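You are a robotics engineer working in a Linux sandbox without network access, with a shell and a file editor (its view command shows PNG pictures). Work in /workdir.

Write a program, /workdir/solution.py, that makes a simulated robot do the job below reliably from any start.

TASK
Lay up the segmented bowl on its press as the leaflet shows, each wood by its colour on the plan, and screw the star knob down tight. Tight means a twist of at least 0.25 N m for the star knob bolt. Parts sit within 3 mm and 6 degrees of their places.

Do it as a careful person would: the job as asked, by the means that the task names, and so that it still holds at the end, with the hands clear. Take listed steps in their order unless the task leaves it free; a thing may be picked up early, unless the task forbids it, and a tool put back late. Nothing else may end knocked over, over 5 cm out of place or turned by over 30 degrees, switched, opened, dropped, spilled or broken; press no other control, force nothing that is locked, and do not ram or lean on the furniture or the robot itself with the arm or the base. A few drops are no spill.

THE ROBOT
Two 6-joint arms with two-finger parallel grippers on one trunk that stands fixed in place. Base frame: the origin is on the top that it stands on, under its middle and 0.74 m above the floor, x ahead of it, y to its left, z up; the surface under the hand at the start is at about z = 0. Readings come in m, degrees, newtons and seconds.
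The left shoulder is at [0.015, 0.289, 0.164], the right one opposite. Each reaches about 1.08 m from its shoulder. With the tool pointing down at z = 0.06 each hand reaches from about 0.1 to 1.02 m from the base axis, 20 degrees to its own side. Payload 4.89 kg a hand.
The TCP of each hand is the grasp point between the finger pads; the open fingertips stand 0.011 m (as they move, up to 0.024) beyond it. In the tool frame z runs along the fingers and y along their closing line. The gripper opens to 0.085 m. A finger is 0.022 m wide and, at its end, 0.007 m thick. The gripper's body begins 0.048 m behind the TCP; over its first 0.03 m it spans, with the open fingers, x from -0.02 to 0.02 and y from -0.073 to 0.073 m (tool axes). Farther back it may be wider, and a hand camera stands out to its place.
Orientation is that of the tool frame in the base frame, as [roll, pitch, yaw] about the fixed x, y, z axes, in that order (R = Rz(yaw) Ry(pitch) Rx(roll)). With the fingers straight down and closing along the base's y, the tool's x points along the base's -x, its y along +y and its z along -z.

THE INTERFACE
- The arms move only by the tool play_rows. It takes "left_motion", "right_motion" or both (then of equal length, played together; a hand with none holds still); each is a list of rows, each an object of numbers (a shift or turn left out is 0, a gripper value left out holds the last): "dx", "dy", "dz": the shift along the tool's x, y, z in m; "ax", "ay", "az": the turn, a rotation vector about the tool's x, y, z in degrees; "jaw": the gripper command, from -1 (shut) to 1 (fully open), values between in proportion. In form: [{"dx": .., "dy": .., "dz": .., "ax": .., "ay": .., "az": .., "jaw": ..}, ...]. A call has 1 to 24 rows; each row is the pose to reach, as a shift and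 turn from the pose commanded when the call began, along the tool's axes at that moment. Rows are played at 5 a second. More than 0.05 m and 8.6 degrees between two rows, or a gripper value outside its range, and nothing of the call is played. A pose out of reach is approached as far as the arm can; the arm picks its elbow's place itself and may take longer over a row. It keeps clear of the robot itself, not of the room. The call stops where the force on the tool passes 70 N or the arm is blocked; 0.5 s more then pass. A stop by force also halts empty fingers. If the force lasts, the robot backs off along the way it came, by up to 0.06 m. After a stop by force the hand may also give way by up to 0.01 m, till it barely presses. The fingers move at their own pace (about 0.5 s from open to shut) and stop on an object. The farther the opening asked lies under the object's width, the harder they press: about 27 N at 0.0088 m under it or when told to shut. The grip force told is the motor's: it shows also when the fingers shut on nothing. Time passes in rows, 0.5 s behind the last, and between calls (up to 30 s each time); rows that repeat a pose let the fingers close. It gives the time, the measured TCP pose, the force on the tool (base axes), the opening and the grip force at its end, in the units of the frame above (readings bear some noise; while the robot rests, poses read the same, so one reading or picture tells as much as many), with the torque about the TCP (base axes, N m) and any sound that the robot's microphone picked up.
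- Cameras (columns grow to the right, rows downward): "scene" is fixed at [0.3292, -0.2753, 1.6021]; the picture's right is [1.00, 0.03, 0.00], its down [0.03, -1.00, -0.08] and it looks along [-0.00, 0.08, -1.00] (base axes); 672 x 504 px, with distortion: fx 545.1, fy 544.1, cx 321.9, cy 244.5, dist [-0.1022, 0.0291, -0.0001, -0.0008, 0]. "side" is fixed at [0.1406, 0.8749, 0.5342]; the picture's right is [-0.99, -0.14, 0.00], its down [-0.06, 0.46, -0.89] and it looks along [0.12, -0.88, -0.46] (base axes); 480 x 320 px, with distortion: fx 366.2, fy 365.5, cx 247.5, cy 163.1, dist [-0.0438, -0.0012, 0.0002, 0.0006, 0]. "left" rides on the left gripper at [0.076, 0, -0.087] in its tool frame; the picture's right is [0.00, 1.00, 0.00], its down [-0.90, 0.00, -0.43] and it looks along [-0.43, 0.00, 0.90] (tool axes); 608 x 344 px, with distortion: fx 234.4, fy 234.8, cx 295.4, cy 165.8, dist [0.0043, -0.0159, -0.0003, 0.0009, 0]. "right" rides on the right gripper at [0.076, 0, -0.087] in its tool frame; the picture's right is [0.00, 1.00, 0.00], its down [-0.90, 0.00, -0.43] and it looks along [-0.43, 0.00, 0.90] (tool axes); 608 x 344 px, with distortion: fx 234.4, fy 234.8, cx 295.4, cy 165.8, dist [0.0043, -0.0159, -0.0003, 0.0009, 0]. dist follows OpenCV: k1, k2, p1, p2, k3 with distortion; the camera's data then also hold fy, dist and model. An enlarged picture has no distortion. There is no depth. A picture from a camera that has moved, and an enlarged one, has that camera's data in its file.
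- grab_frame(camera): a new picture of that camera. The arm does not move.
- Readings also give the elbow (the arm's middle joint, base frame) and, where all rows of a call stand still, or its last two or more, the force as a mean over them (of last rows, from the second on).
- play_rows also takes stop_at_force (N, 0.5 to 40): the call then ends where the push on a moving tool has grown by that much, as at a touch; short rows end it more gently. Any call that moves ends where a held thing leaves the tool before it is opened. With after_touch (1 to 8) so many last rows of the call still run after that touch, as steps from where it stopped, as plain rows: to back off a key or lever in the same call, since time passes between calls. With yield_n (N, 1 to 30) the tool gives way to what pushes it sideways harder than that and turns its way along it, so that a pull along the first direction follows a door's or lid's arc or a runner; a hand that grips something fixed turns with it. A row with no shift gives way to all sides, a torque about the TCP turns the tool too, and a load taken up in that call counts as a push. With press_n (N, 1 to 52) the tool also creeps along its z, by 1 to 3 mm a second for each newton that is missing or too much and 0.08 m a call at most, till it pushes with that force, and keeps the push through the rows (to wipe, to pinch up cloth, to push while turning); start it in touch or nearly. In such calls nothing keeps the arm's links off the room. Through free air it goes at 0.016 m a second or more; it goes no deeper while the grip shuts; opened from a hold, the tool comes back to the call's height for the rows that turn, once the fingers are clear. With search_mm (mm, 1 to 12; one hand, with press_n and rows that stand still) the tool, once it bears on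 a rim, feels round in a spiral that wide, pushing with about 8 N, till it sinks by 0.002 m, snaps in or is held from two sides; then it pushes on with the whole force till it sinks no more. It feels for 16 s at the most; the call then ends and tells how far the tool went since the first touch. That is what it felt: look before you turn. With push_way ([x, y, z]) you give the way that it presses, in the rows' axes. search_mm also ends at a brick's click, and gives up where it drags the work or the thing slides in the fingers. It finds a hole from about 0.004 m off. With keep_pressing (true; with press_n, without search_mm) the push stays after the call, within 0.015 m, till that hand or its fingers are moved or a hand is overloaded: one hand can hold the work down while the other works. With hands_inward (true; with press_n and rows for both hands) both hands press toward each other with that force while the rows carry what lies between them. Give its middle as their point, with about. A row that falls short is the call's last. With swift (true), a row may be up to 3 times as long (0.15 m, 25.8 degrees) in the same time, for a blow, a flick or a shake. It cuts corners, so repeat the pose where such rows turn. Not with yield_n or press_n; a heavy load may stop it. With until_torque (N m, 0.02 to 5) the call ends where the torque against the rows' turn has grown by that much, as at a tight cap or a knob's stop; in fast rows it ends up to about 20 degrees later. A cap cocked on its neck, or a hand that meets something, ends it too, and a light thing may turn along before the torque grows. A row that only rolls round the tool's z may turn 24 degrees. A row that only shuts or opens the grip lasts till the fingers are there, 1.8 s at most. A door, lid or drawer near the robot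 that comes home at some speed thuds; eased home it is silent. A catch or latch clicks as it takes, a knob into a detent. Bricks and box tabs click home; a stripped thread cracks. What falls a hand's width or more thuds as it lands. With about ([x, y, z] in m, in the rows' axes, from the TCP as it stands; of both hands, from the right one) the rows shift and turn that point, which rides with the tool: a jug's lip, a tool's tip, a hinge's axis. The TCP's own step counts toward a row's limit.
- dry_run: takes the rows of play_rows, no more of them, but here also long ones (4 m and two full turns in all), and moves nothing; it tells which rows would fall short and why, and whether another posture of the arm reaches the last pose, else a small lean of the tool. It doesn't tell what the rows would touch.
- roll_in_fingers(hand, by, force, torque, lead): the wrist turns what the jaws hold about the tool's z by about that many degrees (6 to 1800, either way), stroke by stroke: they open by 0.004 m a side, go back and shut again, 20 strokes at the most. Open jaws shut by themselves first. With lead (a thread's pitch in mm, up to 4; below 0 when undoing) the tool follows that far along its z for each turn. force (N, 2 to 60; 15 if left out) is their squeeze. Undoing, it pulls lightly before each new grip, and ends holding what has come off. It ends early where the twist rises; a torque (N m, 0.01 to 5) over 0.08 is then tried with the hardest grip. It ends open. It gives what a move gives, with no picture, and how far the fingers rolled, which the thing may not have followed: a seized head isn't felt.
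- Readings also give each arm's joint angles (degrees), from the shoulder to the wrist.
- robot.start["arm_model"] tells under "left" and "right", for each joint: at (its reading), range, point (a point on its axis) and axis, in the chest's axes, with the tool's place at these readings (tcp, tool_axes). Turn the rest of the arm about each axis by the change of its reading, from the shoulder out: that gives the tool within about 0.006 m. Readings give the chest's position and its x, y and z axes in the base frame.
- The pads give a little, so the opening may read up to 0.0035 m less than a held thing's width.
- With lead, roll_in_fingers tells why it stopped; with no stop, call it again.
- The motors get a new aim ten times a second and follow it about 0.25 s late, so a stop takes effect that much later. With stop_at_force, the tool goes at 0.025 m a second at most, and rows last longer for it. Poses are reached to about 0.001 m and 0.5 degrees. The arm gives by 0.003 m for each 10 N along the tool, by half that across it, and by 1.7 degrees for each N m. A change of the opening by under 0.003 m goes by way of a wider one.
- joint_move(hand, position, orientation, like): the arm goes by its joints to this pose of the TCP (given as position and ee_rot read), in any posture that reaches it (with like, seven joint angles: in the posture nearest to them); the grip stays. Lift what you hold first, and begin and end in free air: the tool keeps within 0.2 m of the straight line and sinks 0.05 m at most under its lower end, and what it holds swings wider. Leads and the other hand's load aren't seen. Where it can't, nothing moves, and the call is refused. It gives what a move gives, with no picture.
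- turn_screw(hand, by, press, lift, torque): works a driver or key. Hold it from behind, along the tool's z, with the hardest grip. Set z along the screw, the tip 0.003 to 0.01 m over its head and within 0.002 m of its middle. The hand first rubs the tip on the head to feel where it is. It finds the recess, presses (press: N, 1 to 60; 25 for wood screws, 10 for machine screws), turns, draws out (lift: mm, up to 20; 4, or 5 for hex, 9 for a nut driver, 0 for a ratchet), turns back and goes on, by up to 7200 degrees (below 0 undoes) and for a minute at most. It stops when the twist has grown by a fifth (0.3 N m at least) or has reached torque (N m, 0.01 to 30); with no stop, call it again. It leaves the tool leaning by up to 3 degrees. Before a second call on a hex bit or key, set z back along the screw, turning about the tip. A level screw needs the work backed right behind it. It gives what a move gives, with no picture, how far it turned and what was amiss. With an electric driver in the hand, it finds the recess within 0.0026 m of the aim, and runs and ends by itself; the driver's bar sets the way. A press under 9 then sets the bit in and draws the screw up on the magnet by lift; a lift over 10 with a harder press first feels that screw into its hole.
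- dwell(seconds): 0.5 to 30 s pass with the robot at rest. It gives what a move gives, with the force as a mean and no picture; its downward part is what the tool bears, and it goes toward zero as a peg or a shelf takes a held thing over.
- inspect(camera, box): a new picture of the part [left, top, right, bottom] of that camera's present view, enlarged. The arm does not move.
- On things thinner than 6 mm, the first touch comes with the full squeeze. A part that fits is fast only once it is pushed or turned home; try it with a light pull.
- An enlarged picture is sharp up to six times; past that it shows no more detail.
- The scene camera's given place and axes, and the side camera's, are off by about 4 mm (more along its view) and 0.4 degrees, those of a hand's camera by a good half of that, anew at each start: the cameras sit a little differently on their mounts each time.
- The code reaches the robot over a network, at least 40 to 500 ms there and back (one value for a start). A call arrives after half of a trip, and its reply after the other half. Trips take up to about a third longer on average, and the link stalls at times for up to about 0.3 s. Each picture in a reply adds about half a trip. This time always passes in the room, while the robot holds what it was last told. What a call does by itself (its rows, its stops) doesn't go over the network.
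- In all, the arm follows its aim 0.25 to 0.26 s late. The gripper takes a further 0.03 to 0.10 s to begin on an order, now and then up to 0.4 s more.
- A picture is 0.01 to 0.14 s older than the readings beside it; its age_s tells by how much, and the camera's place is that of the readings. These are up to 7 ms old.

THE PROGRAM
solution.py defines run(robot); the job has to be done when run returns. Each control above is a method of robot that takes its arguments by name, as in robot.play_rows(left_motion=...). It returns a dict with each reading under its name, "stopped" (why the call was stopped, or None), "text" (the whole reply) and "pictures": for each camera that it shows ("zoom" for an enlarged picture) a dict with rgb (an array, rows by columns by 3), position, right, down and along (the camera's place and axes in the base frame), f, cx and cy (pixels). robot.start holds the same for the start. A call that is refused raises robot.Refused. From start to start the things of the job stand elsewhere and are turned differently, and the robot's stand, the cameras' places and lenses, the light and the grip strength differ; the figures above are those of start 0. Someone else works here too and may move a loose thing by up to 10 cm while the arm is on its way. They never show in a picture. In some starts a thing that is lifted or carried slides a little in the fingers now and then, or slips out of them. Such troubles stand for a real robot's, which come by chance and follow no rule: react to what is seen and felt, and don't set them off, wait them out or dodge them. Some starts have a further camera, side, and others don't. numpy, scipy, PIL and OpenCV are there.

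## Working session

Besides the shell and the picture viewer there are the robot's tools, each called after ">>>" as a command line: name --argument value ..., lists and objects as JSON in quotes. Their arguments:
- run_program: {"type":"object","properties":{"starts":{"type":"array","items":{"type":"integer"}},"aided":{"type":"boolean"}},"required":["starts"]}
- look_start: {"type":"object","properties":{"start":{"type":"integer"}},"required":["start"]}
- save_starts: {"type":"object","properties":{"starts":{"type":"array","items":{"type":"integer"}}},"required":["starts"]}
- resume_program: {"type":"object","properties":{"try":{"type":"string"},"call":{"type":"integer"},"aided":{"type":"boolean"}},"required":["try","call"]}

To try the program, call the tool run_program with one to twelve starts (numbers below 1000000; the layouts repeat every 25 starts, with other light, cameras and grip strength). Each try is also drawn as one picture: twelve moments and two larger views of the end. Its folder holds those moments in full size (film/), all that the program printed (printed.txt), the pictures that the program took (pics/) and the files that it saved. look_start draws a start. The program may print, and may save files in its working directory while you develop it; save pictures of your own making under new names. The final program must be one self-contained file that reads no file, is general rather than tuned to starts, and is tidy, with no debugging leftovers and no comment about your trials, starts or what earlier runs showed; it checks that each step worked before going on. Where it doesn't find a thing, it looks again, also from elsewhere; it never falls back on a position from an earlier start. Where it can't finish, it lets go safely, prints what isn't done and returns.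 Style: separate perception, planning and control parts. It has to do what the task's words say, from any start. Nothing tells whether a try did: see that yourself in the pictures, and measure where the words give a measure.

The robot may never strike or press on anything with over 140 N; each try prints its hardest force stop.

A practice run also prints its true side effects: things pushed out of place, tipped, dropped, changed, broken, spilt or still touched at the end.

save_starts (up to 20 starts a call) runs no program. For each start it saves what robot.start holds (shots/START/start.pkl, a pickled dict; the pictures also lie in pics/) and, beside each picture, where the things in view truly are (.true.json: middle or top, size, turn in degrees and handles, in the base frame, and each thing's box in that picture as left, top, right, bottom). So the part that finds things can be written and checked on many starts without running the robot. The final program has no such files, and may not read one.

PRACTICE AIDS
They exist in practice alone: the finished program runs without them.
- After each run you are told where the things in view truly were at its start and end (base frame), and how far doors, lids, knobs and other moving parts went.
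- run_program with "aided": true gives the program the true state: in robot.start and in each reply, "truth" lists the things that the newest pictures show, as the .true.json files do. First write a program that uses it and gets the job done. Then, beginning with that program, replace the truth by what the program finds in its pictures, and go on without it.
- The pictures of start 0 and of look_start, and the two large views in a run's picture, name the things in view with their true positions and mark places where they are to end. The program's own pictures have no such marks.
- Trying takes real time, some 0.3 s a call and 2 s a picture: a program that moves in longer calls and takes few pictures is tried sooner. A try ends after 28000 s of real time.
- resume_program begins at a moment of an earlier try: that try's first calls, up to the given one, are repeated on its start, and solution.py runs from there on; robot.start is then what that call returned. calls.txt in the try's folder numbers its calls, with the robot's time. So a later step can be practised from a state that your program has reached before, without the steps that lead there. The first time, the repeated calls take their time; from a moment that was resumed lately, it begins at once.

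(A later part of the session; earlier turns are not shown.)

```bash
cd /workdir; cat src/30_kinematics.py src/31_space.py src/32_transfer.py
```

```text
# ======================================================================================
# Planning
# ======================================================================================

JOINT_LOW = np.array([-166.0, -60.0, 12.0, -60.0, 25.0, -171.0])
JOINT_HIGH = np.array([166.0, 100.0, 160.0, 265.0, 155.0, 171.0])
UPPER_ARM, FOREARM, WRIST_OFFSET, WRIST_DROP, TOOL_LENGTH = 425.0, 392.0, 134.0, 100.0, 242.0
SHOULDER_OFFSET = 138.0
MIRROR = np.diag([1.0, -1.0, 1.0, 1.0])


class Chain:
    """The kinematics of one arm; the left one is the right one's mirror image."""

    def __init__(self, shoulder):
        self.mirror = MIRROR if shoulder[1] > 0 else np.eye(4)
        self.shoulder = np.asarray(shoulder, float)
        self.origin = carry(self.mirror, shoulder)

    def _links(self, joints):
        pan, lift, bend, nod, yaw, roll = np.radians(np.atleast_2d(joints)).T[..., None]
        ahead = np.c_[np.cos(pan), np.sin(pan), 0 * pan]
        side = np.c_[-np.sin(pan), np.cos(pan), 0 * pan]

        def pitched(angle):
            return np.sin(angle) * ahead + np.cos(angle) * UP

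        normal, drop = pitched(lift + bend - nod), pitched(lift + bend - nod + np.pi / 2)
        along = np.cos(yaw) * side - np.sin(yaw) * normal
        elbow = self.origin + UPPER_ARM * pitched(lift)
        wrist = elbow + FOREARM * pitched(lift + bend)
        hinge = wrist + WRIST_OFFSET * side + WRIST_DROP * drop
        x_axis = -drop * np.cos(roll) - np.cross(along, drop) * np.sin(roll)
        tool = np.tile(np.eye(4), (len(pan), 1, 1))
        tool[:, :3] = np.stack([x_axis, np.cross(along, x_axis), along, hinge + TOOL_LENGTH * along], -1)
        return side, drop, along, elbow, wrist, hinge, self.mirror @ tool @ self.mirror

    def tools(self, joints):
        return self._links(joints)[-1]

    def joints(self, tools):
        """The joint angles for tool poses, elbow up; rows of NaN where out of reach."""
        tools = self.mirror @ np.reshape(tools, (-1, 4, 4)) @ self.mirror
        x_axis, along = tools[:, :3, 0], tools[:, :3, 2]
        hinge = tools[:, :3, 3] - TOOL_LENGTH * along - self.origin
        with np.errstate(invalid="ignore", divide="ignore"):
            pan = np.arctan2(hinge[:, 1], hinge[:, 0]) - np.arcsin(WRIST_OFFSET / length(hinge[:, :2]))
            ahead = heading(np.degrees(pan))
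            side = np.cross(UP, ahead)
            yaw = np.arccos(np.sum(along * side, 1))
            normal = (np.cos(yaw)[:, None] * side - along) / np.sin(yaw)[:, None]
            drop = np.cross(side, normal)
            wrist = hinge - WRIST_DROP * drop
            out, up = np.sum(wrist * ahead, 1), wrist[:, 2]
            bend = np.arccos((out**2 + up**2 - UPPER_ARM**2 - FOREARM**2) / (2 * UPPER_ARM * FOREARM))
            lift = np.arctan2(out, up) - np.arctan2(FOREARM * np.sin(bend), UPPER_ARM + FOREARM * np.cos(bend))
            nod = lift + bend - np.arctan2(np.sum(normal * ahead, 1), normal[:, 2])
            roll = np.arctan2(-np.sum(x_axis * np.cross(along, drop), 1), -np.sum(x_axis * drop, 1))
            joints = np.degrees(np.c_[pan, lift, bend, nod, yaw, roll])
            joints = JOINT_LOW + (joints - JOINT_LOW) % 360
            joints[~np.all(joints <= JOINT_HIGH, 1)] = np.nan
        return joints

    def limbs(self, joints):
        """Each limb as (centres, radius) of a row of balls, for every row of joint angles."""
        side, drop, along, elbow, wrist, hinge, _ = self._links(joints)
        origin = np.broadcast_to(self.origin, side.shape)
        out = SHOULDER_OFFSET * side
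        capsules = {
            "shoulder": (origin, origin + out + 15 * side, 66, 4),
            "upper arm": (origin + out + (elbow - origin) / 8, elbow + out, 58, 8),
            "elbow": (elbow + out + 15 * side, elbow, 64, 4),
            "forearm": (elbow + 7 * side, wrist + 7 * side, 47, 10),
            "wrist 1": (wrist - 12 * side, wrist + WRIST_OFFSET * side, 45, 5),
            "wrist 2": (hinge - (WRIST_DROP + 12) * drop, hinge, 44, 4),
            "wrist 3": (hinge - 20 * along, hinge + 80 * along, 43, 4),
        }
        return {name: (carry(self.mirror, spaced(start, end, count).swapaxes(0, 1)), radius)
                for name, (start, end, radius, count) in capsules.items()}


ARM_MARGIN, TRAVEL_MARGIN = 13.0, 24.0
# the robot itself keeps this far from the other arm, from the bases and from its own upper arm
KEEP_OUT = np.array([12.0, 22.0, 28.0])
PARKED = np.array([-160.0, 15.0, 65.0, 80.0, 90.0, 0.0])


def as_balls(limbs, names):
    """Some limbs as centres (poses x balls x 3) and radii."""
    chosen = [limbs[name] for name in names]
    return (np.concatenate([centres for centres, _ in chosen], 1),
            np.concatenate([np.full(centres.shape[1], radius) for centres, radius in chosen]))


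def arm_balls(chain, joints, opening):
    """A whole arm as rows of (x, y, z, radius)."""
    limbs, hand = chain.limbs(joints), hand_balls(opening)
    centres, radii = as_balls(limbs, limbs)
    return np.vstack([np.c_[centres[0], radii], np.c_[carry(chain.tools(joints)[0], hand[:, :3]), hand[:, 3]]])


def between_balls(centres, radii, others, other_radii):
    """For each pose, the least room between two sets of balls."""
    squares = (np.sum(centres**2, -1)[:, :, None] + np.sum(others**2, -1)[:, None]
               - 2 * centres @ others.swapaxes(1, 2))
    return np.min(np.sqrt(np.maximum(squares, 0)) - radii[:, None] - other_radii, (1, 2))


def room_to_things(centres, radii, things, horizon=40.0):
    """For each pose, the least room between balls and things, up to the horizon."""
    room = np.full(len(centres), horizon)
    lowest = centres[..., 2] - radii
    for thing in things:
        poses, balls = np.nonzero(lowest < thing.corners[:, 2].max() + horizon)
        points = centres[poses, balls]
        near = length(points - thing.centre) < thing.shape.reach + radii[balls] + horizon
        if near.any():
            np.minimum.at(room, poses[near], thing.distance(points[near]) - radii[balls[near]])
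    return room


@dataclass
class Space:
    """The room that one arm has, with its fingers at an opening and perhaps a load between them."""
    chain: Chain
    things: list
    other_arm: np.ndarray
    opening: float
    load: np.ndarray = field(default_factory=lambda: np.zeros((0, 3)))

    def room(self, joints):
        """For each row of joint angles, the least room anywhere; far below zero where out of reach."""
        joints = np.atleast_2d(joints)
        room = np.full(len(joints), -99.0)
        valid = ~np.isnan(joints[:, 0])
        if valid.any():
            room[valid] = self._room(joints[valid])
        return room

    def _room(self, joints):
        tools, limbs = self.chain.tools(joints), self.chain.limbs(joints)
        balls = np.vstack([hand_balls(self.opening), np.c_[self.load, np.full(len(self.load), 2.0)]])
        hand = balls[:, :3] @ tools[:, :3, :3].swapaxes(1, 2) + tools[:, None, :3, 3]
        shoulder, shoulder_radii = as_balls(limbs, ("shoulder",))
        arm, arm_radii = as_balls(limbs, ("upper arm", "elbow", "forearm", "wrist 1", "wrist 2", "wrist 3"))
        centres, radii = np.concatenate([hand, arm], 1), np.r_[balls[:, 3], arm_radii + ARM_MARGIN]
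        bases = [thing for thing in self.things if thing.shape is ARM_BASE]
        rest = [thing for thing in self.things if thing.shape is not ARM_BASE]
        wrist, wrist_radii = as_balls(limbs, ("wrist 2", "wrist 3"))
        front, front_radii = np.concatenate([hand, wrist], 1), np.r_[balls[:, 3], wrist_radii]
        robot = np.c_[np.minimum(between_balls(centres, radii, self.other_arm[None, :, :3], self.other_arm[:, 3]),
                                 between_balls(hand, balls[:, 3], *as_balls(limbs, ("forearm",)))),
                      room_to_things(front, front_radii, bases, 70.0),
                      between_balls(front, front_radii, *as_balls(limbs, ("shoulder", "upper arm")))]
        table = np.min(centres[..., 2] - radii, 1)
        # The shoulder only turns on the spot, so any room at all is enough for it.
        turning = 8 * room_to_things(shoulder, shoulder_radii - 8, rest)
        return np.min([room_to_things(centres, radii, rest), turning, 2 * (robot - KEEP_OUT).min(1), table + 1], 0)

    def room_along(self, tools):
        return self.room(self.chain.joints(tools))

    def sweep(self, way, step=12.0):
        """Joint angles at short steps along a way through joint space."""
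        pieces = [way[:1]]
        for start, end in zip(way, way[1:]):
            span = np.abs(end - start) @ np.radians([800, 800, 550, 350, 300, 150])
            pieces.append(spaced(start, end, 2 + int(span / step))[1:])
        return np.vstack(pieces)

    def _is_free(self, way, ends):
        """Whether a way keeps the travel margin, which may shrink towards its two ends."""
        for step in (80.0, 14.0):
            joints = self.sweep(way, step)
            places = self.chain.tools(joints)[:, :3, 3]
            needed = np.min([room - 2 + 0.2 * length(places - place) for place, room in ends], 0)
            if np.any(self.room(joints) < np.minimum(needed, TRAVEL_MARGIN)):
                return False
        return True

    def _raised(self, tool, height, sideways=(0, 0)):
        return self.chain.joints(shift(*sideways, max(0.0, height - tool[2, 3])) @ tool)[0]

    def _ways(self, start, goal):
        """Ways to try: straight, then ever higher, then by random detours."""
        first, last = self.chain.tools([start, goal])
        yield [start, goal]
        for height in (130, 165, 200, 250, 320, 400):
            yield [start, self._raised(first, height), self._raised(last, height), goal]
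        chance = np.random.default_rng(0)
        for attempt in range(500):
            ends = [self._raised(tool, chance.uniform(120, 400), chance.normal(0, 50, 2)) for tool in (first, last)]
            middle = (ends[0] + ends[1]) / 2 + chance.normal(0, (15, 15, 15, 0, 0, 40))
            middle[3] += middle[1] + middle[2] - (ends[0] + ends[1])[1:3].sum() / 2
            yield [start, ends[0], *[np.clip(middle, JOINT_LOW, JOINT_HIGH)] * (attempt % 2), ends[1], goal]

    def route(self, start, goal):
        """A free way between two sets of joint angles, or None."""
        ends = list(zip(self.chain.tools([start, goal])[:, :3, 3], self.room([start, goal])))
        for way in self._ways(start, goal):
            way = np.array(way)
            if not np.isnan(way).any() and self._is_free(way, ends):
                return way
        return None


HOVER, LEAST_ROOM, EASY = 70.0, 1.0, 10.0


@dataclass(eq=False)
class Transfer:
    """A thing, the grip and arm that take it, the gap beside each open finger, and where it goes."""
    side: str
    thing: Thing
    grip: Grip
    gap: float
    cost: float
    target: np.ndarray = None

    @property
    def opening(self):
        return min(FULL_OPENING, self.grip.width + 2 * self.gap)


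def waiting_height(shape):
    """How far above its seat a part waits before it goes down."""
    return SHAFT_LENGTH + 20 if shape is BOLT else 45.0


def tightness(room):
    return 8 / (np.maximum(room, 0) + 0.5)


class Planner:
    """Chooses arms, grips and places. The arm that does not work is taken to be parked."""

    def __init__(self, world, chains):
        self.world, self.chains = world, chains
        self.failed = []

    def space(self, side, opening, without=None, held=None, other_arm=None):
        """The room of an arm; held is the pose in the tool frame of the thing left out."""
        if other_arm is None:
            other_arm = arm_balls(next(chain for name, chain in self.chains.items() if name != side), PARKED, FULL_OPENING)
        load = np.zeros((0, 3)) if held is None else carry(held, without.shape.skin)
        return Space(self.chains[side], self.world.things(without), other_arm, opening, load)

    def way_in(self, side, tools, opening, without):
        """The least room for the open hand on its way along the tool to each pose."""
        space, room = self.space(side, opening, without), np.full(len(tools), 40.0)
        for back in (0, 12, 28, 48, HOVER):
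            alive = room > 0
            room[alive] = np.minimum(room[alive], space.room_along(tools[alive] @ shift(z=-back)))
        return room

    def holds(self, side, thing, grips):
        """The grips with which an arm can take a thing as it lies."""
        options = []
        for width in {grip.width for grip in grips}:
            chosen = [grip for grip in grips if grip.width == width and (thing.pose @ grip.tool)[2, 2] < -0.4]
            tools = np.reshape([thing.pose @ grip.tool for grip in chosen], (-1, 4, 4))
            shut = self.space(side, width, thing).room_along(tools)
            gaps = np.array([6.0, 4.5, 3.0])
            rooms = np.array([np.minimum(shut, self.way_in(side, tools, width + 2 * gap, thing)) for gap in gaps])
            costs = tightness(rooms) + tightness(gaps)[:, None]
            for index, (grip, tool) in enumerate(zip(chosen, tools)):
                best = np.argmin(costs[:, index])
                if rooms[best, index] > LEAST_ROOM:
                    tries = sum(name == side and max(apart(tool, other)) < 12 for name, other in self.failed)
                    cost = costs[best, index] + grip.cost + 0.02 * lean(tool @ DOWN) + 6 * tries
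                    options.append(Transfer(side, thing, grip, gaps[best], cost))
        return options

    def deliveries(self, hold, targets):
        """A hold completed by each of the targets at which the arm can set the thing down."""
        side, thing, grip = hold.side, hold.thing, hold.grip
        targets = np.array([target for target in targets if (target @ grip.tool)[2, 2] < -0.15]).reshape(-1, 4, 4)
        tools, chain = targets @ grip.tool, self.chains[side]
        room = self.way_in(side, tools, grip.width + 8, thing)
        loaded = self.space(side, grip.width, thing, inverse(grip.tool))
        alive = room > LEAST_ROOM
        room[alive] = np.minimum(room[alive], loaded.room_along(shift(z=waiting_height(thing.shape)) @ tools[alive]))
        joints, start = chain.joints(tools), chain.joints(thing.pose @ grip.tool)
        slack = np.min(np.minimum(joints - JOINT_LOW, JOINT_HIGH - joints), 1)
        costs = hold.cost + tightness(room) + tightness(slack) + 0.004 * np.abs(joints - start).sum(1)
        return [Transfer(side, thing, grip, hold.gap, cost + 0.02 * lean(tool @ DOWN), target)
                for target, tool, cost, free in zip(targets, tools, costs, room) if free > LEAST_ROOM]

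    def onto_press(self, things, working):
        """The best way to take one of some things of a kind straight to a seat, or None."""
        options = []
        for side, thing in itertools.product(self.chains, things):
            holds = self.holds(side, thing, [grip for grip in thing.shape.grips if grip.exact])
            for hold in sorted(holds, key=lambda option: option.cost)[:12]:
                options += self.deliveries(hold, self.world.seats(thing.shape))
        return min(options, key=lambda option: option.cost + 2.5 * (option.side != working), default=None)

    def free_places(self, thing):
        """Places on the table with room for a thing and a hand round it, the nearest first."""
        places = np.array([(x, y, 12.0) for x in range(240, 580, 30) for y in range(-510, 460, 30)])
        room = np.min([other.distance(places) for other in self.world.things(thing)], 0) - thing.shape.reach
        costs = length(places - thing.centre) + 6 * np.maximum(45 - room, 0)
        return [places[index] * (1, 1, 0) for index in np.argsort(costs) if room[index] > 8]

    def onto_table(self, holds, rests, places=6):
        """For holds of one thing, the ways to set it down on a free place in one of its rests, best first."""
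        thing, options = holds[0].thing, []
        for rank, place in enumerate(self.free_places(thing)[:3 * places:3]):
            targets = [frame(place) @ turn("z", yaw) @ shift(*-carry(rest, thing.shape.centre)[:2]) @ rest
                       for rest in rests for yaw in range(0, 360, 30)]
            for hold in holds:
                for option in self.deliveries(hold, targets):
                    option.cost += 0.5 * rank
                    options.append(option)
        return sorted(options, key=lambda option: option.cost)

    def _cost_from(self, option):
        """What it would cost to take a thing to the press from where an option sets it down."""
        thing, pose = option.thing, option.thing.pose
        thing.pose = option.target
        onward = self.onto_press([thing], option.side)
        thing.pose = pose
        return math.inf if onward is None else onward.cost

    def aside(self, thing, needed):
        """The best way to move a thing to a free place: if it is needed, so that it can go on from there."""
        holds = [hold for side in self.chains for hold in self.holds(side, thing, thing.shape.grips)]
        if not holds:
            return None
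        holds = sorted(holds, key=lambda hold: hold.cost)[:16]
        for option in self.onto_table(holds, thing.shape.rests[:1])[:40:4]:
            if not needed or self._cost_from(option) < EASY:
                return option
        return None

    def blockers(self, things):
        """The parts without which one of some things could be taken."""
        loose, found = self.world.loose, []
        for thing in things:
            for other in self.world.near(thing, 90):
                if other in loose and other.shape in COUNTS:
                    self.world.loose = [kept for kept in loose if kept is not other]
                    if any(self.holds(side, thing, thing.shape.grips) for side in self.chains):
                        found.append(other)
                    self.world.loose = loose
        return found

    def next_transfer(self, shape, working):
        """The next step towards seating a part of a kind, and whether it ends at the seat."""
        things = [thing for thing in self.world.loose if thing.shape is shape]
        direct = self.onto_press(things, working)
        if direct is not None and direct.cost < EASY:
            return direct, True
        detours = [option for option in (self.aside(thing, True) for thing in things) if option is not None]
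        detour = min(detours, key=lambda option: option.cost, default=None)
        if direct is not None and (detour is None or direct.cost < detour.cost + 3):
            return direct, True
        for other in self.blockers(things) if detour is None else ():
            detour = detour or self.aside(other, False)
        if detour is None:
            raise Trouble(f"there is no way to take the {shape.name}")
        return detour, False
```

```bash
cd /workdir; cat src/40_control.py; cat dev/hooks.py
```

```text
# ======================================================================================
# Control
# ======================================================================================

ROW_STEP, ROW_SWING, ROWS_PER_CALL = 44.0, 7.8, 21


class Link:
    """The robot's controls, with its newest readings."""

    def __init__(self, robot):
        self.robot, self.reading = robot, dict(robot.start)

    def call(self, control, **arguments):
        try:
            reply = getattr(self.robot, control)(**arguments)
        except self.robot.Refused as refusal:
            raise Trouble(f"{control} was refused: {refusal}") from None
        self.reading.update(reply)
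        return reply

    def lens(self, camera):
        """A camera's whole view, as it was at the start."""
        return Picture.from_reply(self.robot.start["pictures"][camera])

    def cameras(self):
        return [name for name in self.robot.start["pictures"] if name not in ("left", "right")]

    def enlarge(self, camera, corners):
        reply = self.call("inspect", camera=camera, box=[int(round(value)) for value in corners])
        return Picture.from_reply(reply["pictures"]["zoom"])

    def tiles(self, camera, count):
        """A camera's whole view, in count by count enlarged pieces."""
        size = self.lens(camera).size
        return [self.enlarge(camera, np.r_[np.maximum(size * corner / count - 6, 0),
                                           np.minimum(size * np.add(corner, 1) / count + 6, size)])
                for corner in itertools.product(range(count), repeat=2)]


class Arm:
    """One arm with its gripper and camera. Every motion starts from the measured pose."""

    def __init__(self, link, side):
        self.link, self.side = link, side
        foot = np.add(link.reading["chest position"], link.reading["arm_model"][side]["point"][0])
        self.chain = Chain(1000 * foot)
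        self.lens = link.lens(side)
        self.camera_error = np.eye(4)

    def _read(self, name):
        return np.array(self.link.reading[f"{self.side}_{name}"], float)

    @property
    def pose(self):
        rotation = Rotation.from_euler("xyz", self._read("ee_rot"), degrees=True).as_matrix()
        return frame(1000 * self._read("position"), rotation)

    @property
    def joints(self):
        return np.delete(self._read("joint angles"), 2)

    @property
    def opening(self):
        return 1000 * float(self._read("finger_gap"))

    @property
    def force(self):
        return self._read("wrist_force")

    @property
    def torque(self):
        return self._read("torque")

    @property
    def balls(self):
        return arm_balls(self.chain, self.joints, self.opening)

    def _rows(self, poses, opening=None):
        back, rows = inverse(self.pose), []
        for pose in poses:
            twist = to_twist(back @ pose) * (0.001, 0.001, 0.001, 1, 1, 1)
            rows.append(dict(zip(("dx", "dy", "dz", "ax", "ay", "az"), map(float, twist))))
            if opening is not None:
                rows[-1]["jaw"] = float(np.clip(2 * opening / FULL_OPENING - 1, -1, 1))
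        return {f"{self.side}_motion": rows}

    def play(self, poses, opening=None, **options):
        """Passes through poses, a row each; returns why the robot stopped early, or None."""
        for first in range(0, len(poses), ROWS_PER_CALL):
            part = poses[first:first + ROWS_PER_CALL]
            stopped = self.link.call("play_rows", **self._rows(part, opening), **options)["stopped"]
            if stopped:
                return stopped
            distance, angle = apart(self.pose, part[-1])
            if first + ROWS_PER_CALL < len(poses) and (distance > 6 or angle > 3):
                return "the arm fell short"
        return None

    def move(self, target, step=ROW_STEP, opening=None, **options):
        """Goes straight to a pose; returns why the robot stopped early, or None."""
        return self.play(straight(self.pose, target, step, ROW_SWING), opening, **options)

    def settle(self, target, tolerance=0.5, tries=4):
        """Works off what is left of a move; the joints creep in small steps."""
        for _ in range(tries):
            distance, angle = apart(self.pose, target)
            if distance < tolerance and angle < tolerance:
                return
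            self.move(target)

    def travel(self, space, goal, opening=None):
        """Goes through free air to a set of joint angles."""
        for _ in range(3):
            way = space.route(self.joints, goal)
            if way is None:
                raise Trouble(f"the {self.side} arm finds no free way")
            poses = []
            for leg in zip(way, way[1:]):
                poses += thinned(self.chain.tools(space.sweep(np.array(leg), 4.0)))
            stopped = self.play(poses, opening)
            if stopped and "fell short" not in stopped:
                raise Trouble(f"the {self.side} arm stopped on its way: {stopped}")
            if np.abs(self.joints - goal).max() < 4:
                return
        raise Trouble(f"the {self.side} arm did not arrive")

    def set_opening(self, opening):
        self.play([self.pose] * 3, opening)

    def close_gently(self, width):
        """Shuts the fingers step by step on something fixed, so that they do not strike it."""
        rows = [{"jaw": 2 * opening / FULL_OPENING - 1} for opening in width + np.array([6, 2, -2, -6, -10, -10.0])]
        self.link.call("play_rows", **{f"{self.side}_motion": rows})

    def roll(self, degrees, step, **options):
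        """Turns the hand about the tool's z; returns why the robot stopped early, or None."""
        count = math.ceil(abs(degrees) / step)
        rows = [{"az": float(degrees * (row + 1) / count)} for row in range(count)]
        return self.link.call("play_rows", **{f"{self.side}_motion": rows}, **options)["stopped"]

    def push_down(self, newtons, **options):
        way = [float(value) for value in -self.pose[2, :3]]
        return self.play([self.pose] * 5, press_n=newtons, push_way=way, **options)

    def look(self, points=None, border=8.0):
        """A view from the hand's camera, enlarged to the points: the picture, and the hand in it."""
        lens = self.lens.placed(self.pose @ CAMERA_MOUNT @ self.camera_error)
        picture = self.link.enlarge(self.side, (0, 0, *lens.size) if points is None else lens.frame_round(points, border))
        tool = frame(self.pose[:3, 3], (picture.pose @ inverse(CAMERA_MOUNT))[:3, :3])
        hand = hand_balls(self.opening)
        return picture.placed(tool @ CAMERA_MOUNT @ self.camera_error), np.c_[carry(tool, hand[:, :3]), hand[:, 3]]


def thinned(poses):
    """As few of closely spaced poses as make rows; the last comes twice, so that no corner is cut."""
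    kept = [poses[0]]
    for pose, following in zip(poses[1:], poses[2:]):
        distance, angle = apart(kept[-1], following)
        if distance > ROW_STEP - 6 or angle > ROW_SWING - 0.8:
            kept.append(pose)
    moves = apart(poses[0], poses[-1]) > (0.1, 0.1) or len(kept) > 1
    return kept[1:] + [poses[-1]] * (2 if moves else 0)
import pickle, time as _time, builtins, traceback
np.set_printoptions(suppress=True, precision=2, linewidth=200)
_log = open('log.txt', 'w')
_n = [0]
def print(*a, **k):
    builtins.print(*a, file=_log, flush=True)
_call = Link.call
def _logged(self, control, **a):
    _n[0] += 1
    r = _call(self, control, **a)
    if control not in ('inspect',):
        extra = {k: v for k, v in a.items() if 'motion' not in k}
        rows = [len(v) for k, v in a.items() if 'motion' in k]
        if r.get('stopped') or control != 'play_rows' or any('sound' in k or 'hear' in k for k in r) or 'press_n' in a:
            print(f'   [{_n[0]} t={r.get("time_s")}] {control} {rows} {extra} ->', ' | '.join(l for l in r['text'].split('\n') if not l.startswith(('time_s','left_','right_','chest')) and 'joints allow' not in l)[:420].replace('the force on the tool changed by as much as was asked; the commanded pose now lies on the row\'s line, as far along as the tool got','FORCE'))
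    return r
Link.call = _logged
_refine = refine
_fits = [0]
def refine(thing, views, spread, reaches, others=(), axes=None):
    out, support = _refine(thing, views, spread, reaches, others, axes)
    _fits[0] += 1
    print(f'   fit{_fits[0]} call{_n[0]} {thing.shape.name} sup {support:.2f} moved', to_twist(inverse(thing.pose) @ out.pose), 'at', out.pose[:3, 3])
    pic, balls = views[0]
    im = pic.rgb.copy()
    for t, col in ((thing, (0, 120, 255)), (out, (255, 0, 255))):
        P = carry(t.pose, outline(t, pic.eye)[:, :3])
        for u in pic.project(P[in_sight(P, pic.eye, [t, *others], balls)]):
            if abs(u).max() < 4000: cv2.circle(im, tuple(np.round(u * 8).astype(int)), 8 if t is out else 4, col, -1, cv2.LINE_AA, 3)
    cv2.imwrite(f'fit{_fits[0]:03d}.jpg', im[..., ::-1])
    pickle.dump(dict(shape=thing.shape.name, pose=thing.pose, out=out.pose, views=[((cv2.imencode('.png', p.rgb)[1], p.pose, p.focal, p.centre), b) for p, b in views], spread=spread, reaches=reaches, axes=axes,
                     others=[(o.shape.name, o.pose) for o in others]), open(f'fit{_fits[0]:03d}.pkl', 'wb'))
    return out, support
_fit_plan = fit_plan
def fit_plan(plan, views, *a):
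    r = _fit_plan(plan, views, *a)
    print('   plan', len(views), to_twist(r[0].pose), r[0].red_at, 'cam', to_twist(r[1]), round(r[2], 2))
    return r
def save_state(job, name):
    w = job.world
    pickle.dump(dict(cam={s: a.camera_error for s, a in job.arms.items()}, scene=job.scene_error, plan=(w.plan.pose, w.plan.red_at), working=job.working, n=_n[0],
                     start={k: (v if k != 'pictures' else {c: {**p, 'rgb': np.asarray(p['rgb']).shape} for c, p in v.items()}) for k, v in job.link.robot.start.items() if k in ('pictures', 'arm_model', 'chest position')},
                     load=job.load and w.loose.index(job.load), held=job.held,
                     **{k: [(t.shape.name, t.pose) for t in getattr(w, k)] for k in ('fixtures', 'loose', 'seated')}), open(name + '.pkl', 'wb'))
SHAPES = {s.name: s for s in (*COUNTS, HOLDER, LEAFLET, PRESS, UNSEEN, MAST, ROOM, ARM_BASE)}
def load_state(robot, blob):
    import base64
    d = pickle.loads(base64.b64decode(blob))
    st = d['start']
    for p in st['pictures'].values(): p['rgb'] = np.zeros(p['rgb'], np.uint8)
    class R:
        start = {**robot.start, **st}
        def __getattr__(self, k): return getattr(robot, k)
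    job = Job(R()); w = job.world
    _n[0] = d['n']
    job.link.call('dwell', seconds=0.5)
    w.plan = Plan(*d['plan']); w.room = Thing(ROOM, shift(*w.plan.pose[:2, 3]))
    for s, a in job.arms.items(): a.camera_error = d['cam'][s]
    job.scene_error, job.working, job.ready = d['scene'], d['working'], True
    for k in ('fixtures', 'loose', 'seated'): setattr(w, k, [Thing(SHAPES[n], p) for n, p in d[k]])
    if d['held'] is not None: job.load, job.held = w.loose[d['load']], d['held']
    return job
def _wrap(name):
    f = getattr(Job, name)
    def g(self, *a, **k):
        if self.ready:
            save_state(self, f'state{_n[0]:04d}'); print(f'-- {name} after call {_n[0]} t={self.link.reading["time_s"]} real={_time.time() - _t0:.0f} cpu={_time.process_time():.0f}')
        return f(self, *a, **k)
    setattr(Job, name, g)
_t0 = _time.time()
for _name in ('transfer_next', 'recover', 'tighten'): _wrap(_name)
_find_loose = World.find_loose
def _fl(self, view, balls, doubt):
    _find_loose(self, view, balls, doubt)
    print('   survey', _n[0], 'missing', [s.name for s in self.missing()], 'low', [(t.shape.name, round(getattr(t, 'score', 1), 2)) for t in self.loose if getattr(t, 'score', 1) < 0.6])
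    im = view.rgb.copy()
    for o in self.loose + self.fixtures:
        cv2.drawContours(im, cv2.findContours(silhouette(view, o).astype(np.uint8), cv2.RETR_LIST, cv2.CHAIN_APPROX_NONE)[0], -1, (255, 0, 255), 1)
    cv2.imwrite(f'survey{_n[0]:04d}.jpg', im[..., ::-1])
    pickle.dump(((cv2.imencode('.png', view.rgb)[1], view.pose, view.focal, view.centre), balls), open(f'survey{_n[0]:04d}.pkl', 'wb'))
World.find_loose = _fl
_run = run
def run(robot):
    try: _run(robot)
    except Exception:
        print(traceback.format_exc()); raise
    finally:
        print('END real', round(_time.time() - _t0), 'cpu', round(_time.process_time()))
```

```bash
cd /workdir; cat src/50_job.py
```

```text
# ======================================================================================
# The job
# ======================================================================================

# yaw and tilt of the tool, and its distance from the middle of the plan
CALIBRATION_VIEWS = ((0, 0, 130), (90, 20, 100), (180, 0, 110), (-90, -15, 170), (-150, 20, 150), (45, -20, 100))
# how far above its seat each part first engages; the bolt's thread keeps it above its own
ENGAGEMENT = {PLATE: SPIGOT_HEIGHT, WASHER: BOSS_TOP - RECESS_FLOOR, BOLT: SHAFT_LENGTH}
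THREAD_TRAVEL, TIGHT_TWIST = 8.0, 0.5
MOST_TROUBLES_IN_A_ROW, MOST_TRANSFERS = 8, 80


class Job:
    def __init__(self, robot):
        self.link = Link(robot)
        self.arms = {side: Arm(self.link, side) for side in ("left", "right")}
        self.world = World([arm.chain.shoulder for arm in self.arms.values()])
        self.planner = Planner(self.world, {side: arm.chain for side, arm in self.arms.items()})
        self.scene_error = np.eye(4)
        self.working = None
        self.load, self.held = None, None
        self.ready = self.tight = False

    @property
    def arm(self):
        return self.arms[self.working]

    # ---- Getting about

    def go(self, arm, goal, opening=None):
        """Brings an arm through free air to joint angles, or to a tool pose."""
        joints = goal if goal.ndim == 1 else arm.chain.joints(goal)[0]
        if np.isnan(joints).any():
            raise Trouble(f"a pose is out of the {arm.side} arm's reach")
        other = next(other for other in self.arms.values() if other is not arm)
        space = self.planner.space(arm.side, max(arm.opening, opening or 0), self.load, self.held, other.balls)
        arm.travel(space, joints, opening)

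    def feel_to(self, tool, force=8.0):
        """Moves the working hand slowly to a pose at which it should meet nothing."""
        stopped = self.arm.move(tool, stop_at_force=force)
        if stopped or apart(self.arm.pose, tool)[0] > 6:
            raise Trouble(f"the {self.working} hand did not get to its place: {stopped or 'it fell short'}")

    def park(self):
        for arm in self.arms.values():
            if np.abs(arm.joints - PARKED).max() > 4:
                self.go(arm, PARKED)
        self.working = None

    def call_up(self, side):
        """Lets an arm work, with the other one out of its way."""
        if self.working != side:
            self.park()
        self.working = side

    # ---- Looking

    def overview(self):
        """A top view of the whole table from the scene camera, and the robot's balls."""
        self.park()
        tiles = [tile.placed(self.scene_error @ tile.pose) for tile in self.link.tiles("scene", 3)]
        return top_view(tiles, (-110, 860), (-810, 710), 1.0), np.vstack([arm.balls for arm in self.arms.values()])

    def calibrate(self, plan):
        """Measures the plan with the working hand's camera, and with it how that camera is mounted."""
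        arm, views = self.arm, []
        middle = plan.pose[:3, 3] + PLAN_HEIGHT * UP
        tools = np.array([frame(middle) @ turn("z", yaw) @ turn("y", tilt) @ DOWN @ shift(z=-distance)
                          for yaw, tilt, distance in CALIBRATION_VIEWS])
        tools = tools[self.planner.space(arm.side, arm.opening).room_along(tools) > TRAVEL_MARGIN]
        for tool in tools[np.argsort(arm.chain.joints(tools)[:, 5])]:
            self.go(arm, tool)
            views.append(arm.look(circle(middle, PRESS_RADIUS, 16)[:, :3], 20))
        things = self.world.things()
        plan = fit_plan(plan, views, things, np.zeros(6), (18, 10, 5))[0]
        plan, error, support = fit_plan(plan, views, things, (4, 4, 4, 0.5, 0.5, 0.5), (7, 4, 2, 1))
        if len(views) < 3 or support < GOOD_SUPPORT:
            raise Trouble(f"the {arm.side} camera does not make out the plan")
        arm.camera_error = arm.camera_error @ error
        return plan

    def get_ready(self):
        """Finds everything, and makes the three cameras agree on where the press is."""
        view, balls = self.overview()
        self.world.find_fixtures(view, balls)
        self.world.find_loose(view, balls, 18)
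        plans = []
        for side in ("right", "left"):
            self.call_up(side)
            plans.append(self.calibrate(self.world.plan))
        pose = plans[0].pose @ from_twist(to_twist(inverse(plans[0].pose) @ plans[1].pose) / 2)
        correction = pose @ inverse(self.world.plan.pose)
        self.scene_error, view = correction @ self.scene_error, view.placed(correction @ view.pose)
        self.world.find_fixtures(view, balls)
        self.world.plan.pose = pose
        self.world.find_loose(view, balls, 8)
        self.ready = True

    def survey(self):
        self.world.find_loose(*self.overview(), 8)

    def measure(self, thing, doubt, level=True):
        """Brings the pose of a thing that rests up to date, from where the hand is."""
        view = self.arm.look(carry(thing.pose, thing.shape.corners), doubt + 6)
        fitted, support = at_rest(thing, [view], self.world.near(thing), doubt, level)
        if support < GOOD_SUPPORT:
            raise Trouble(f"the {thing.shape.name} is not where it was")
        thing.pose = fitted.pose

    def measure_load(self):
        """Brings the pose of the thing in the hand up to date."""
        thing, tool = self.load, self.arm.pose
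        thing.pose = tool @ self.held
        view = self.arm.look(carry(thing.pose, thing.shape.corners), 12)
        fitted, support = in_hand(thing, [view], self.world.near(thing), tool)
        if support < GOOD_SUPPORT:
            raise Trouble(f"the {thing.shape.name} is not seen in the hand")
        thing.pose, self.held = fitted.pose, inverse(tool) @ fitted.pose

    # ---- Handling

    def pick(self, transfer):
        arm, thing, grip = self.arm, transfer.thing, transfer.grip
        self.go(arm, thing.pose @ grip.tool @ shift(z=-HOVER), transfer.opening)
        for back, doubt in ((32.0, 6.0), (0.0, 1.5)):
            self.measure(thing, doubt)
            tool = thing.pose @ grip.tool
            self.feel_to(tool @ shift(z=-back))
            arm.settle(tool @ shift(z=-back), 0.8, 2)
        arm.set_opening(0)
        if not -5.5 < arm.opening - grip.width < 4:
            arm.set_opening(transfer.opening)
            raise Trouble(f"the fingers did not close on the {thing.shape.name}")
        self.load, self.held = thing, inverse(grip.tool)
        lifted = shift(z=10) @ tool
        stopped = arm.play([lifted, *straight(lifted, shift(z=10) @ tool @ shift(z=10 - HOVER), 30, ROW_SWING)])
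        if stopped:
            raise Trouble(f"lifting the {thing.shape.name}: {stopped}")

    def release(self):
        """Lets go of the load where it is and draws the hand back."""
        arm, thing = self.arm, self.load
        thing.pose = arm.pose @ self.held
        arm.set_opening(arm.opening + 11)
        self.load = self.held = None
        arm.move(arm.pose @ shift(z=-HOVER))

    def tool_for(self, pose):
        return pose @ inverse(self.held)

    def set_down(self, target):
        """Sets the load down on the table."""
        self.go(self.arm, self.tool_for(shift(z=45) @ target))
        self.measure_load()
        self.arm.move(self.tool_for(shift(z=-4) @ target), stop_at_force=4)
        self.release()

    def line_up(self, seat, height):
        """Brings the load from its waiting height to one just above its seat; wedges come in from outside."""
        if self.load.shape in SEGMENTS:
            self.feel_to(self.tool_for(seat @ shift(0, 3, 35)))
            self.feel_to(self.tool_for(seat @ shift(0, 3, height + 1)))
        self.feel_to(self.tool_for(seat @ shift(z=height)))

    def lower(self, seat, search):
        """Lowers the load onto its seat; returns whether it got there."""
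        arm, shape = self.arm, self.load.shape
        slack = THREAD_TRAVEL + 1.5 if shape is BOLT else 1.6

        def height():
            return (arm.pose @ self.held)[2, 3] - seat[2, 3]

        if shape is BOLT:
            through_plate = seat @ shift(z=SHAFT_LENGTH - WASHER_HEIGHT - RECESS_FLOOR - 5)
            seat = frame((*self.world.plan.pose[:2, 3], seat[2, 3]), seat[:3, :3])
            ways = [through_plate, seat @ shift(z=25), seat @ shift(z=-2)]
        else:
            ways = [seat @ shift(z=-2.5)]
        for pose in ways:
            stopped = arm.move(self.tool_for(pose), 12, stop_at_force=10)
            if stopped and "force" not in stopped:
                raise Trouble(f"lowering the {shape.name}: {stopped}")
            if stopped and height() > slack:
                arm.push_down(15, **({"search_mm": 3} if search else {}))
        print("lowered", to_twist(inverse(seat) @ arm.pose @ self.held), arm.force) #DEV
        return height() < slack

    def seat(self, seat):
        """Fits the load onto the press and checks that it sits there."""
        thing, shape = self.load, self.load.shape
        self.go(self.arm, self.tool_for(shift(z=waiting_height(shape)) @ seat))
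        self.measure_load()
        if shape not in (*SEGMENTS, RING):
            seat = seat @ turn("z", to_twist(inverse(seat) @ thing.pose)[5])
        entry = ENGAGEMENT.get(shape, DOWEL_HEIGHT) + 3
        self.line_up(seat, entry)
        for attempt in range(3):
            self.measure_load()
            self.arm.settle(self.tool_for(seat @ shift(z=entry)), 0.5)
            if self.lower(seat, attempt > 0):
                break
            self.arm.move(shift(z=entry + seat[2, 3] - (self.arm.pose @ self.held)[2, 3]) @ self.arm.pose, 12)
        else:
            self.arm.move(shift(z=waiting_height(shape) - entry) @ self.arm.pose, 12)
            raise Trouble(f"the {shape.name} does not go onto its seat")
        self.release()
        if shape is not BOLT:
            self.measure(thing, 3.0, level=False)
            print("SEATED", to_twist(inverse(seat) @ thing.pose)) #DEV
            distance, angle = apart(thing.pose, seat)
            if distance > 2.8 or angle > 4:
                raise Trouble(f"the {shape.name} does not sit in its place")
        self.world.note_seated(thing)

    def transfer_next(self, shape):
        if not any(thing.shape is shape for thing in self.world.loose):
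            raise Trouble(f"no {shape.name} is in sight")
        transfer, final = self.planner.next_transfer(shape, self.working)
        print("==", transfer.thing.shape.name, transfer.side, final, transfer.thing.pose[:3, 3], transfer.gap, round(transfer.cost, 1), round(lean(transfer.thing.pose @ transfer.grip.tool @ DOWN)), transfer.grip.width) #DEV
        self.call_up(transfer.side)
        self.planner.failed.append((transfer.side, transfer.thing.pose @ transfer.grip.tool))
        self.pick(transfer)
        if final:
            self.seat(transfer.target)
        else:
            self.set_down(transfer.target)
        self.planner.failed.pop()

    # ---- The star knob

    def over_knob(self, height):
        """The working hand's pose, set upright on the press's axis with the TCP at a height."""
        return flat(*self.world.plan.pose[:2, 3], height, bearing(-self.arm.pose[:3, 0])) @ DOWN

    def feel_knob(self):
        """Touches the knob with shut fingers; returns how far its collar stands above the washer."""
        down_top = self.world.on_press(WASHER).pose[2, 3] + WASHER_HEIGHT + KNOB_TOP
        above = self.over_knob(down_top + 50)
        self.feel_to(above)
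        self.arm.set_opening(0)
        self.arm.move(self.over_knob(down_top + fingertip(0) - 6), stop_at_force=4)
        gap = self.arm.pose[2, 3] - fingertip(0) - down_top
        self.arm.move(above)
        return gap, down_top

    def twist_tight(self):
        """Turns on in small steps until the twist, which chatters, is high enough on average."""
        twists = []
        while len(twists) < 30 and self.arm.joints[5] < JOINT_HIGH[5]:
            self.arm.roll(2, 2)
            twists.append(self.arm.torque[2])
            if len(twists) >= 5 and np.mean(twists[-5:]) > TIGHT_TWIST:
                print("twists", np.array(twists)) #DEV
                return True
        print("twists not", np.array(twists)) #DEV
        return False

    def tighten(self):
        self.call_up("right")
        arm, bolt = self.arm, self.world.on_press(BOLT)
        tools = np.array([flat(*bolt.pose[:2, 3], bolt.pose[2, 3] + 100, yaw) @ DOWN for yaw in range(0, 360, 15)])
        self.go(arm, tools[np.nanargmin(np.abs(arm.chain.joints(tools)[:, 5]))])
        gap, down_top = self.feel_knob()
        print("knob gap", gap) #DEV
        if not -3 < gap < THREAD_TRAVEL + 6:
            raise Trouble("the star knob is not where it should stand")
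        width, turned = 2 * KNOB_RADIUS, 0.0
        arm.set_opening(width + 12)
        for _ in range(12):
            arm.roll(-150 - arm.joints[5], 23.5)
            grip = self.over_knob(down_top + max(0.0, gap - THREAD_PITCH * turned / 360) - 15 + fingertip(width))
            self.feel_to(grip)
            arm.settle(grip, 0.5)
            arm.close_gently(width)
            if not width - 6 < arm.opening < width + 4:
                raise Trouble("the fingers did not close on the star knob")
            start = arm.joints[5]
            resists = arm.roll(120, 8, until_torque=0.2) or arm.roll(120, 8, until_torque=0.2)
            tight = resists and self.twist_tight()
            turned += arm.joints[5] - start
            arm.set_opening(width + 12)
            if tight:
                break
        gap = self.feel_knob()[0]
        print("turned", turned, "knob gap", gap) #DEV
        if not tight or gap > 2.5:
            raise Trouble(f"the star knob is not down tight; its collar stands {gap:.1f} mm above the washer")
        self.tight = True

    # ---- The whole

    def recover(self):
        """Frees the working hand after a trouble and looks at the table again."""
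        if self.working:
            arm = self.arm
            if self.load and arm.opening > 4:
                hold = Transfer(arm.side, self.load, Grip(inverse(self.held), arm.opening, 0.0, False), 5.0, 0.0)
                self.load.pose = arm.pose @ self.held
                options = self.planner.onto_table([hold], self.load.shape.rests)
                if options:
                    self.set_down(options[0].target)
            self.load = self.held = None
            arm.move(arm.pose @ shift(z=-40), stop_at_force=15)
        if self.ready:
            self.survey()

    def next_step(self):
        """What is to be done next, in the leaflet's order; None when all is done."""
        if not self.ready:
            return self.get_ready
        for shape, count in COUNTS.items():
            if self.world.count(shape) < count:
                return lambda: self.transfer_next(shape)
        return None if self.tight else self.tighten

    def carry_out(self):
        troubles = 0
        for _ in range(MOST_TRANSFERS):
            step = self.next_step()
            if step is None or troubles > MOST_TROUBLES_IN_A_ROW:
                break
            try:
                if troubles:
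                    self.recover()
                step()
                troubles = 0
            except Trouble as trouble:
                print(f"trouble: {trouble}")
                troubles += 1
        self.park()
        print("done" if self.tight else "not done")


def run(robot):
    Job(robot).carry_out()
```

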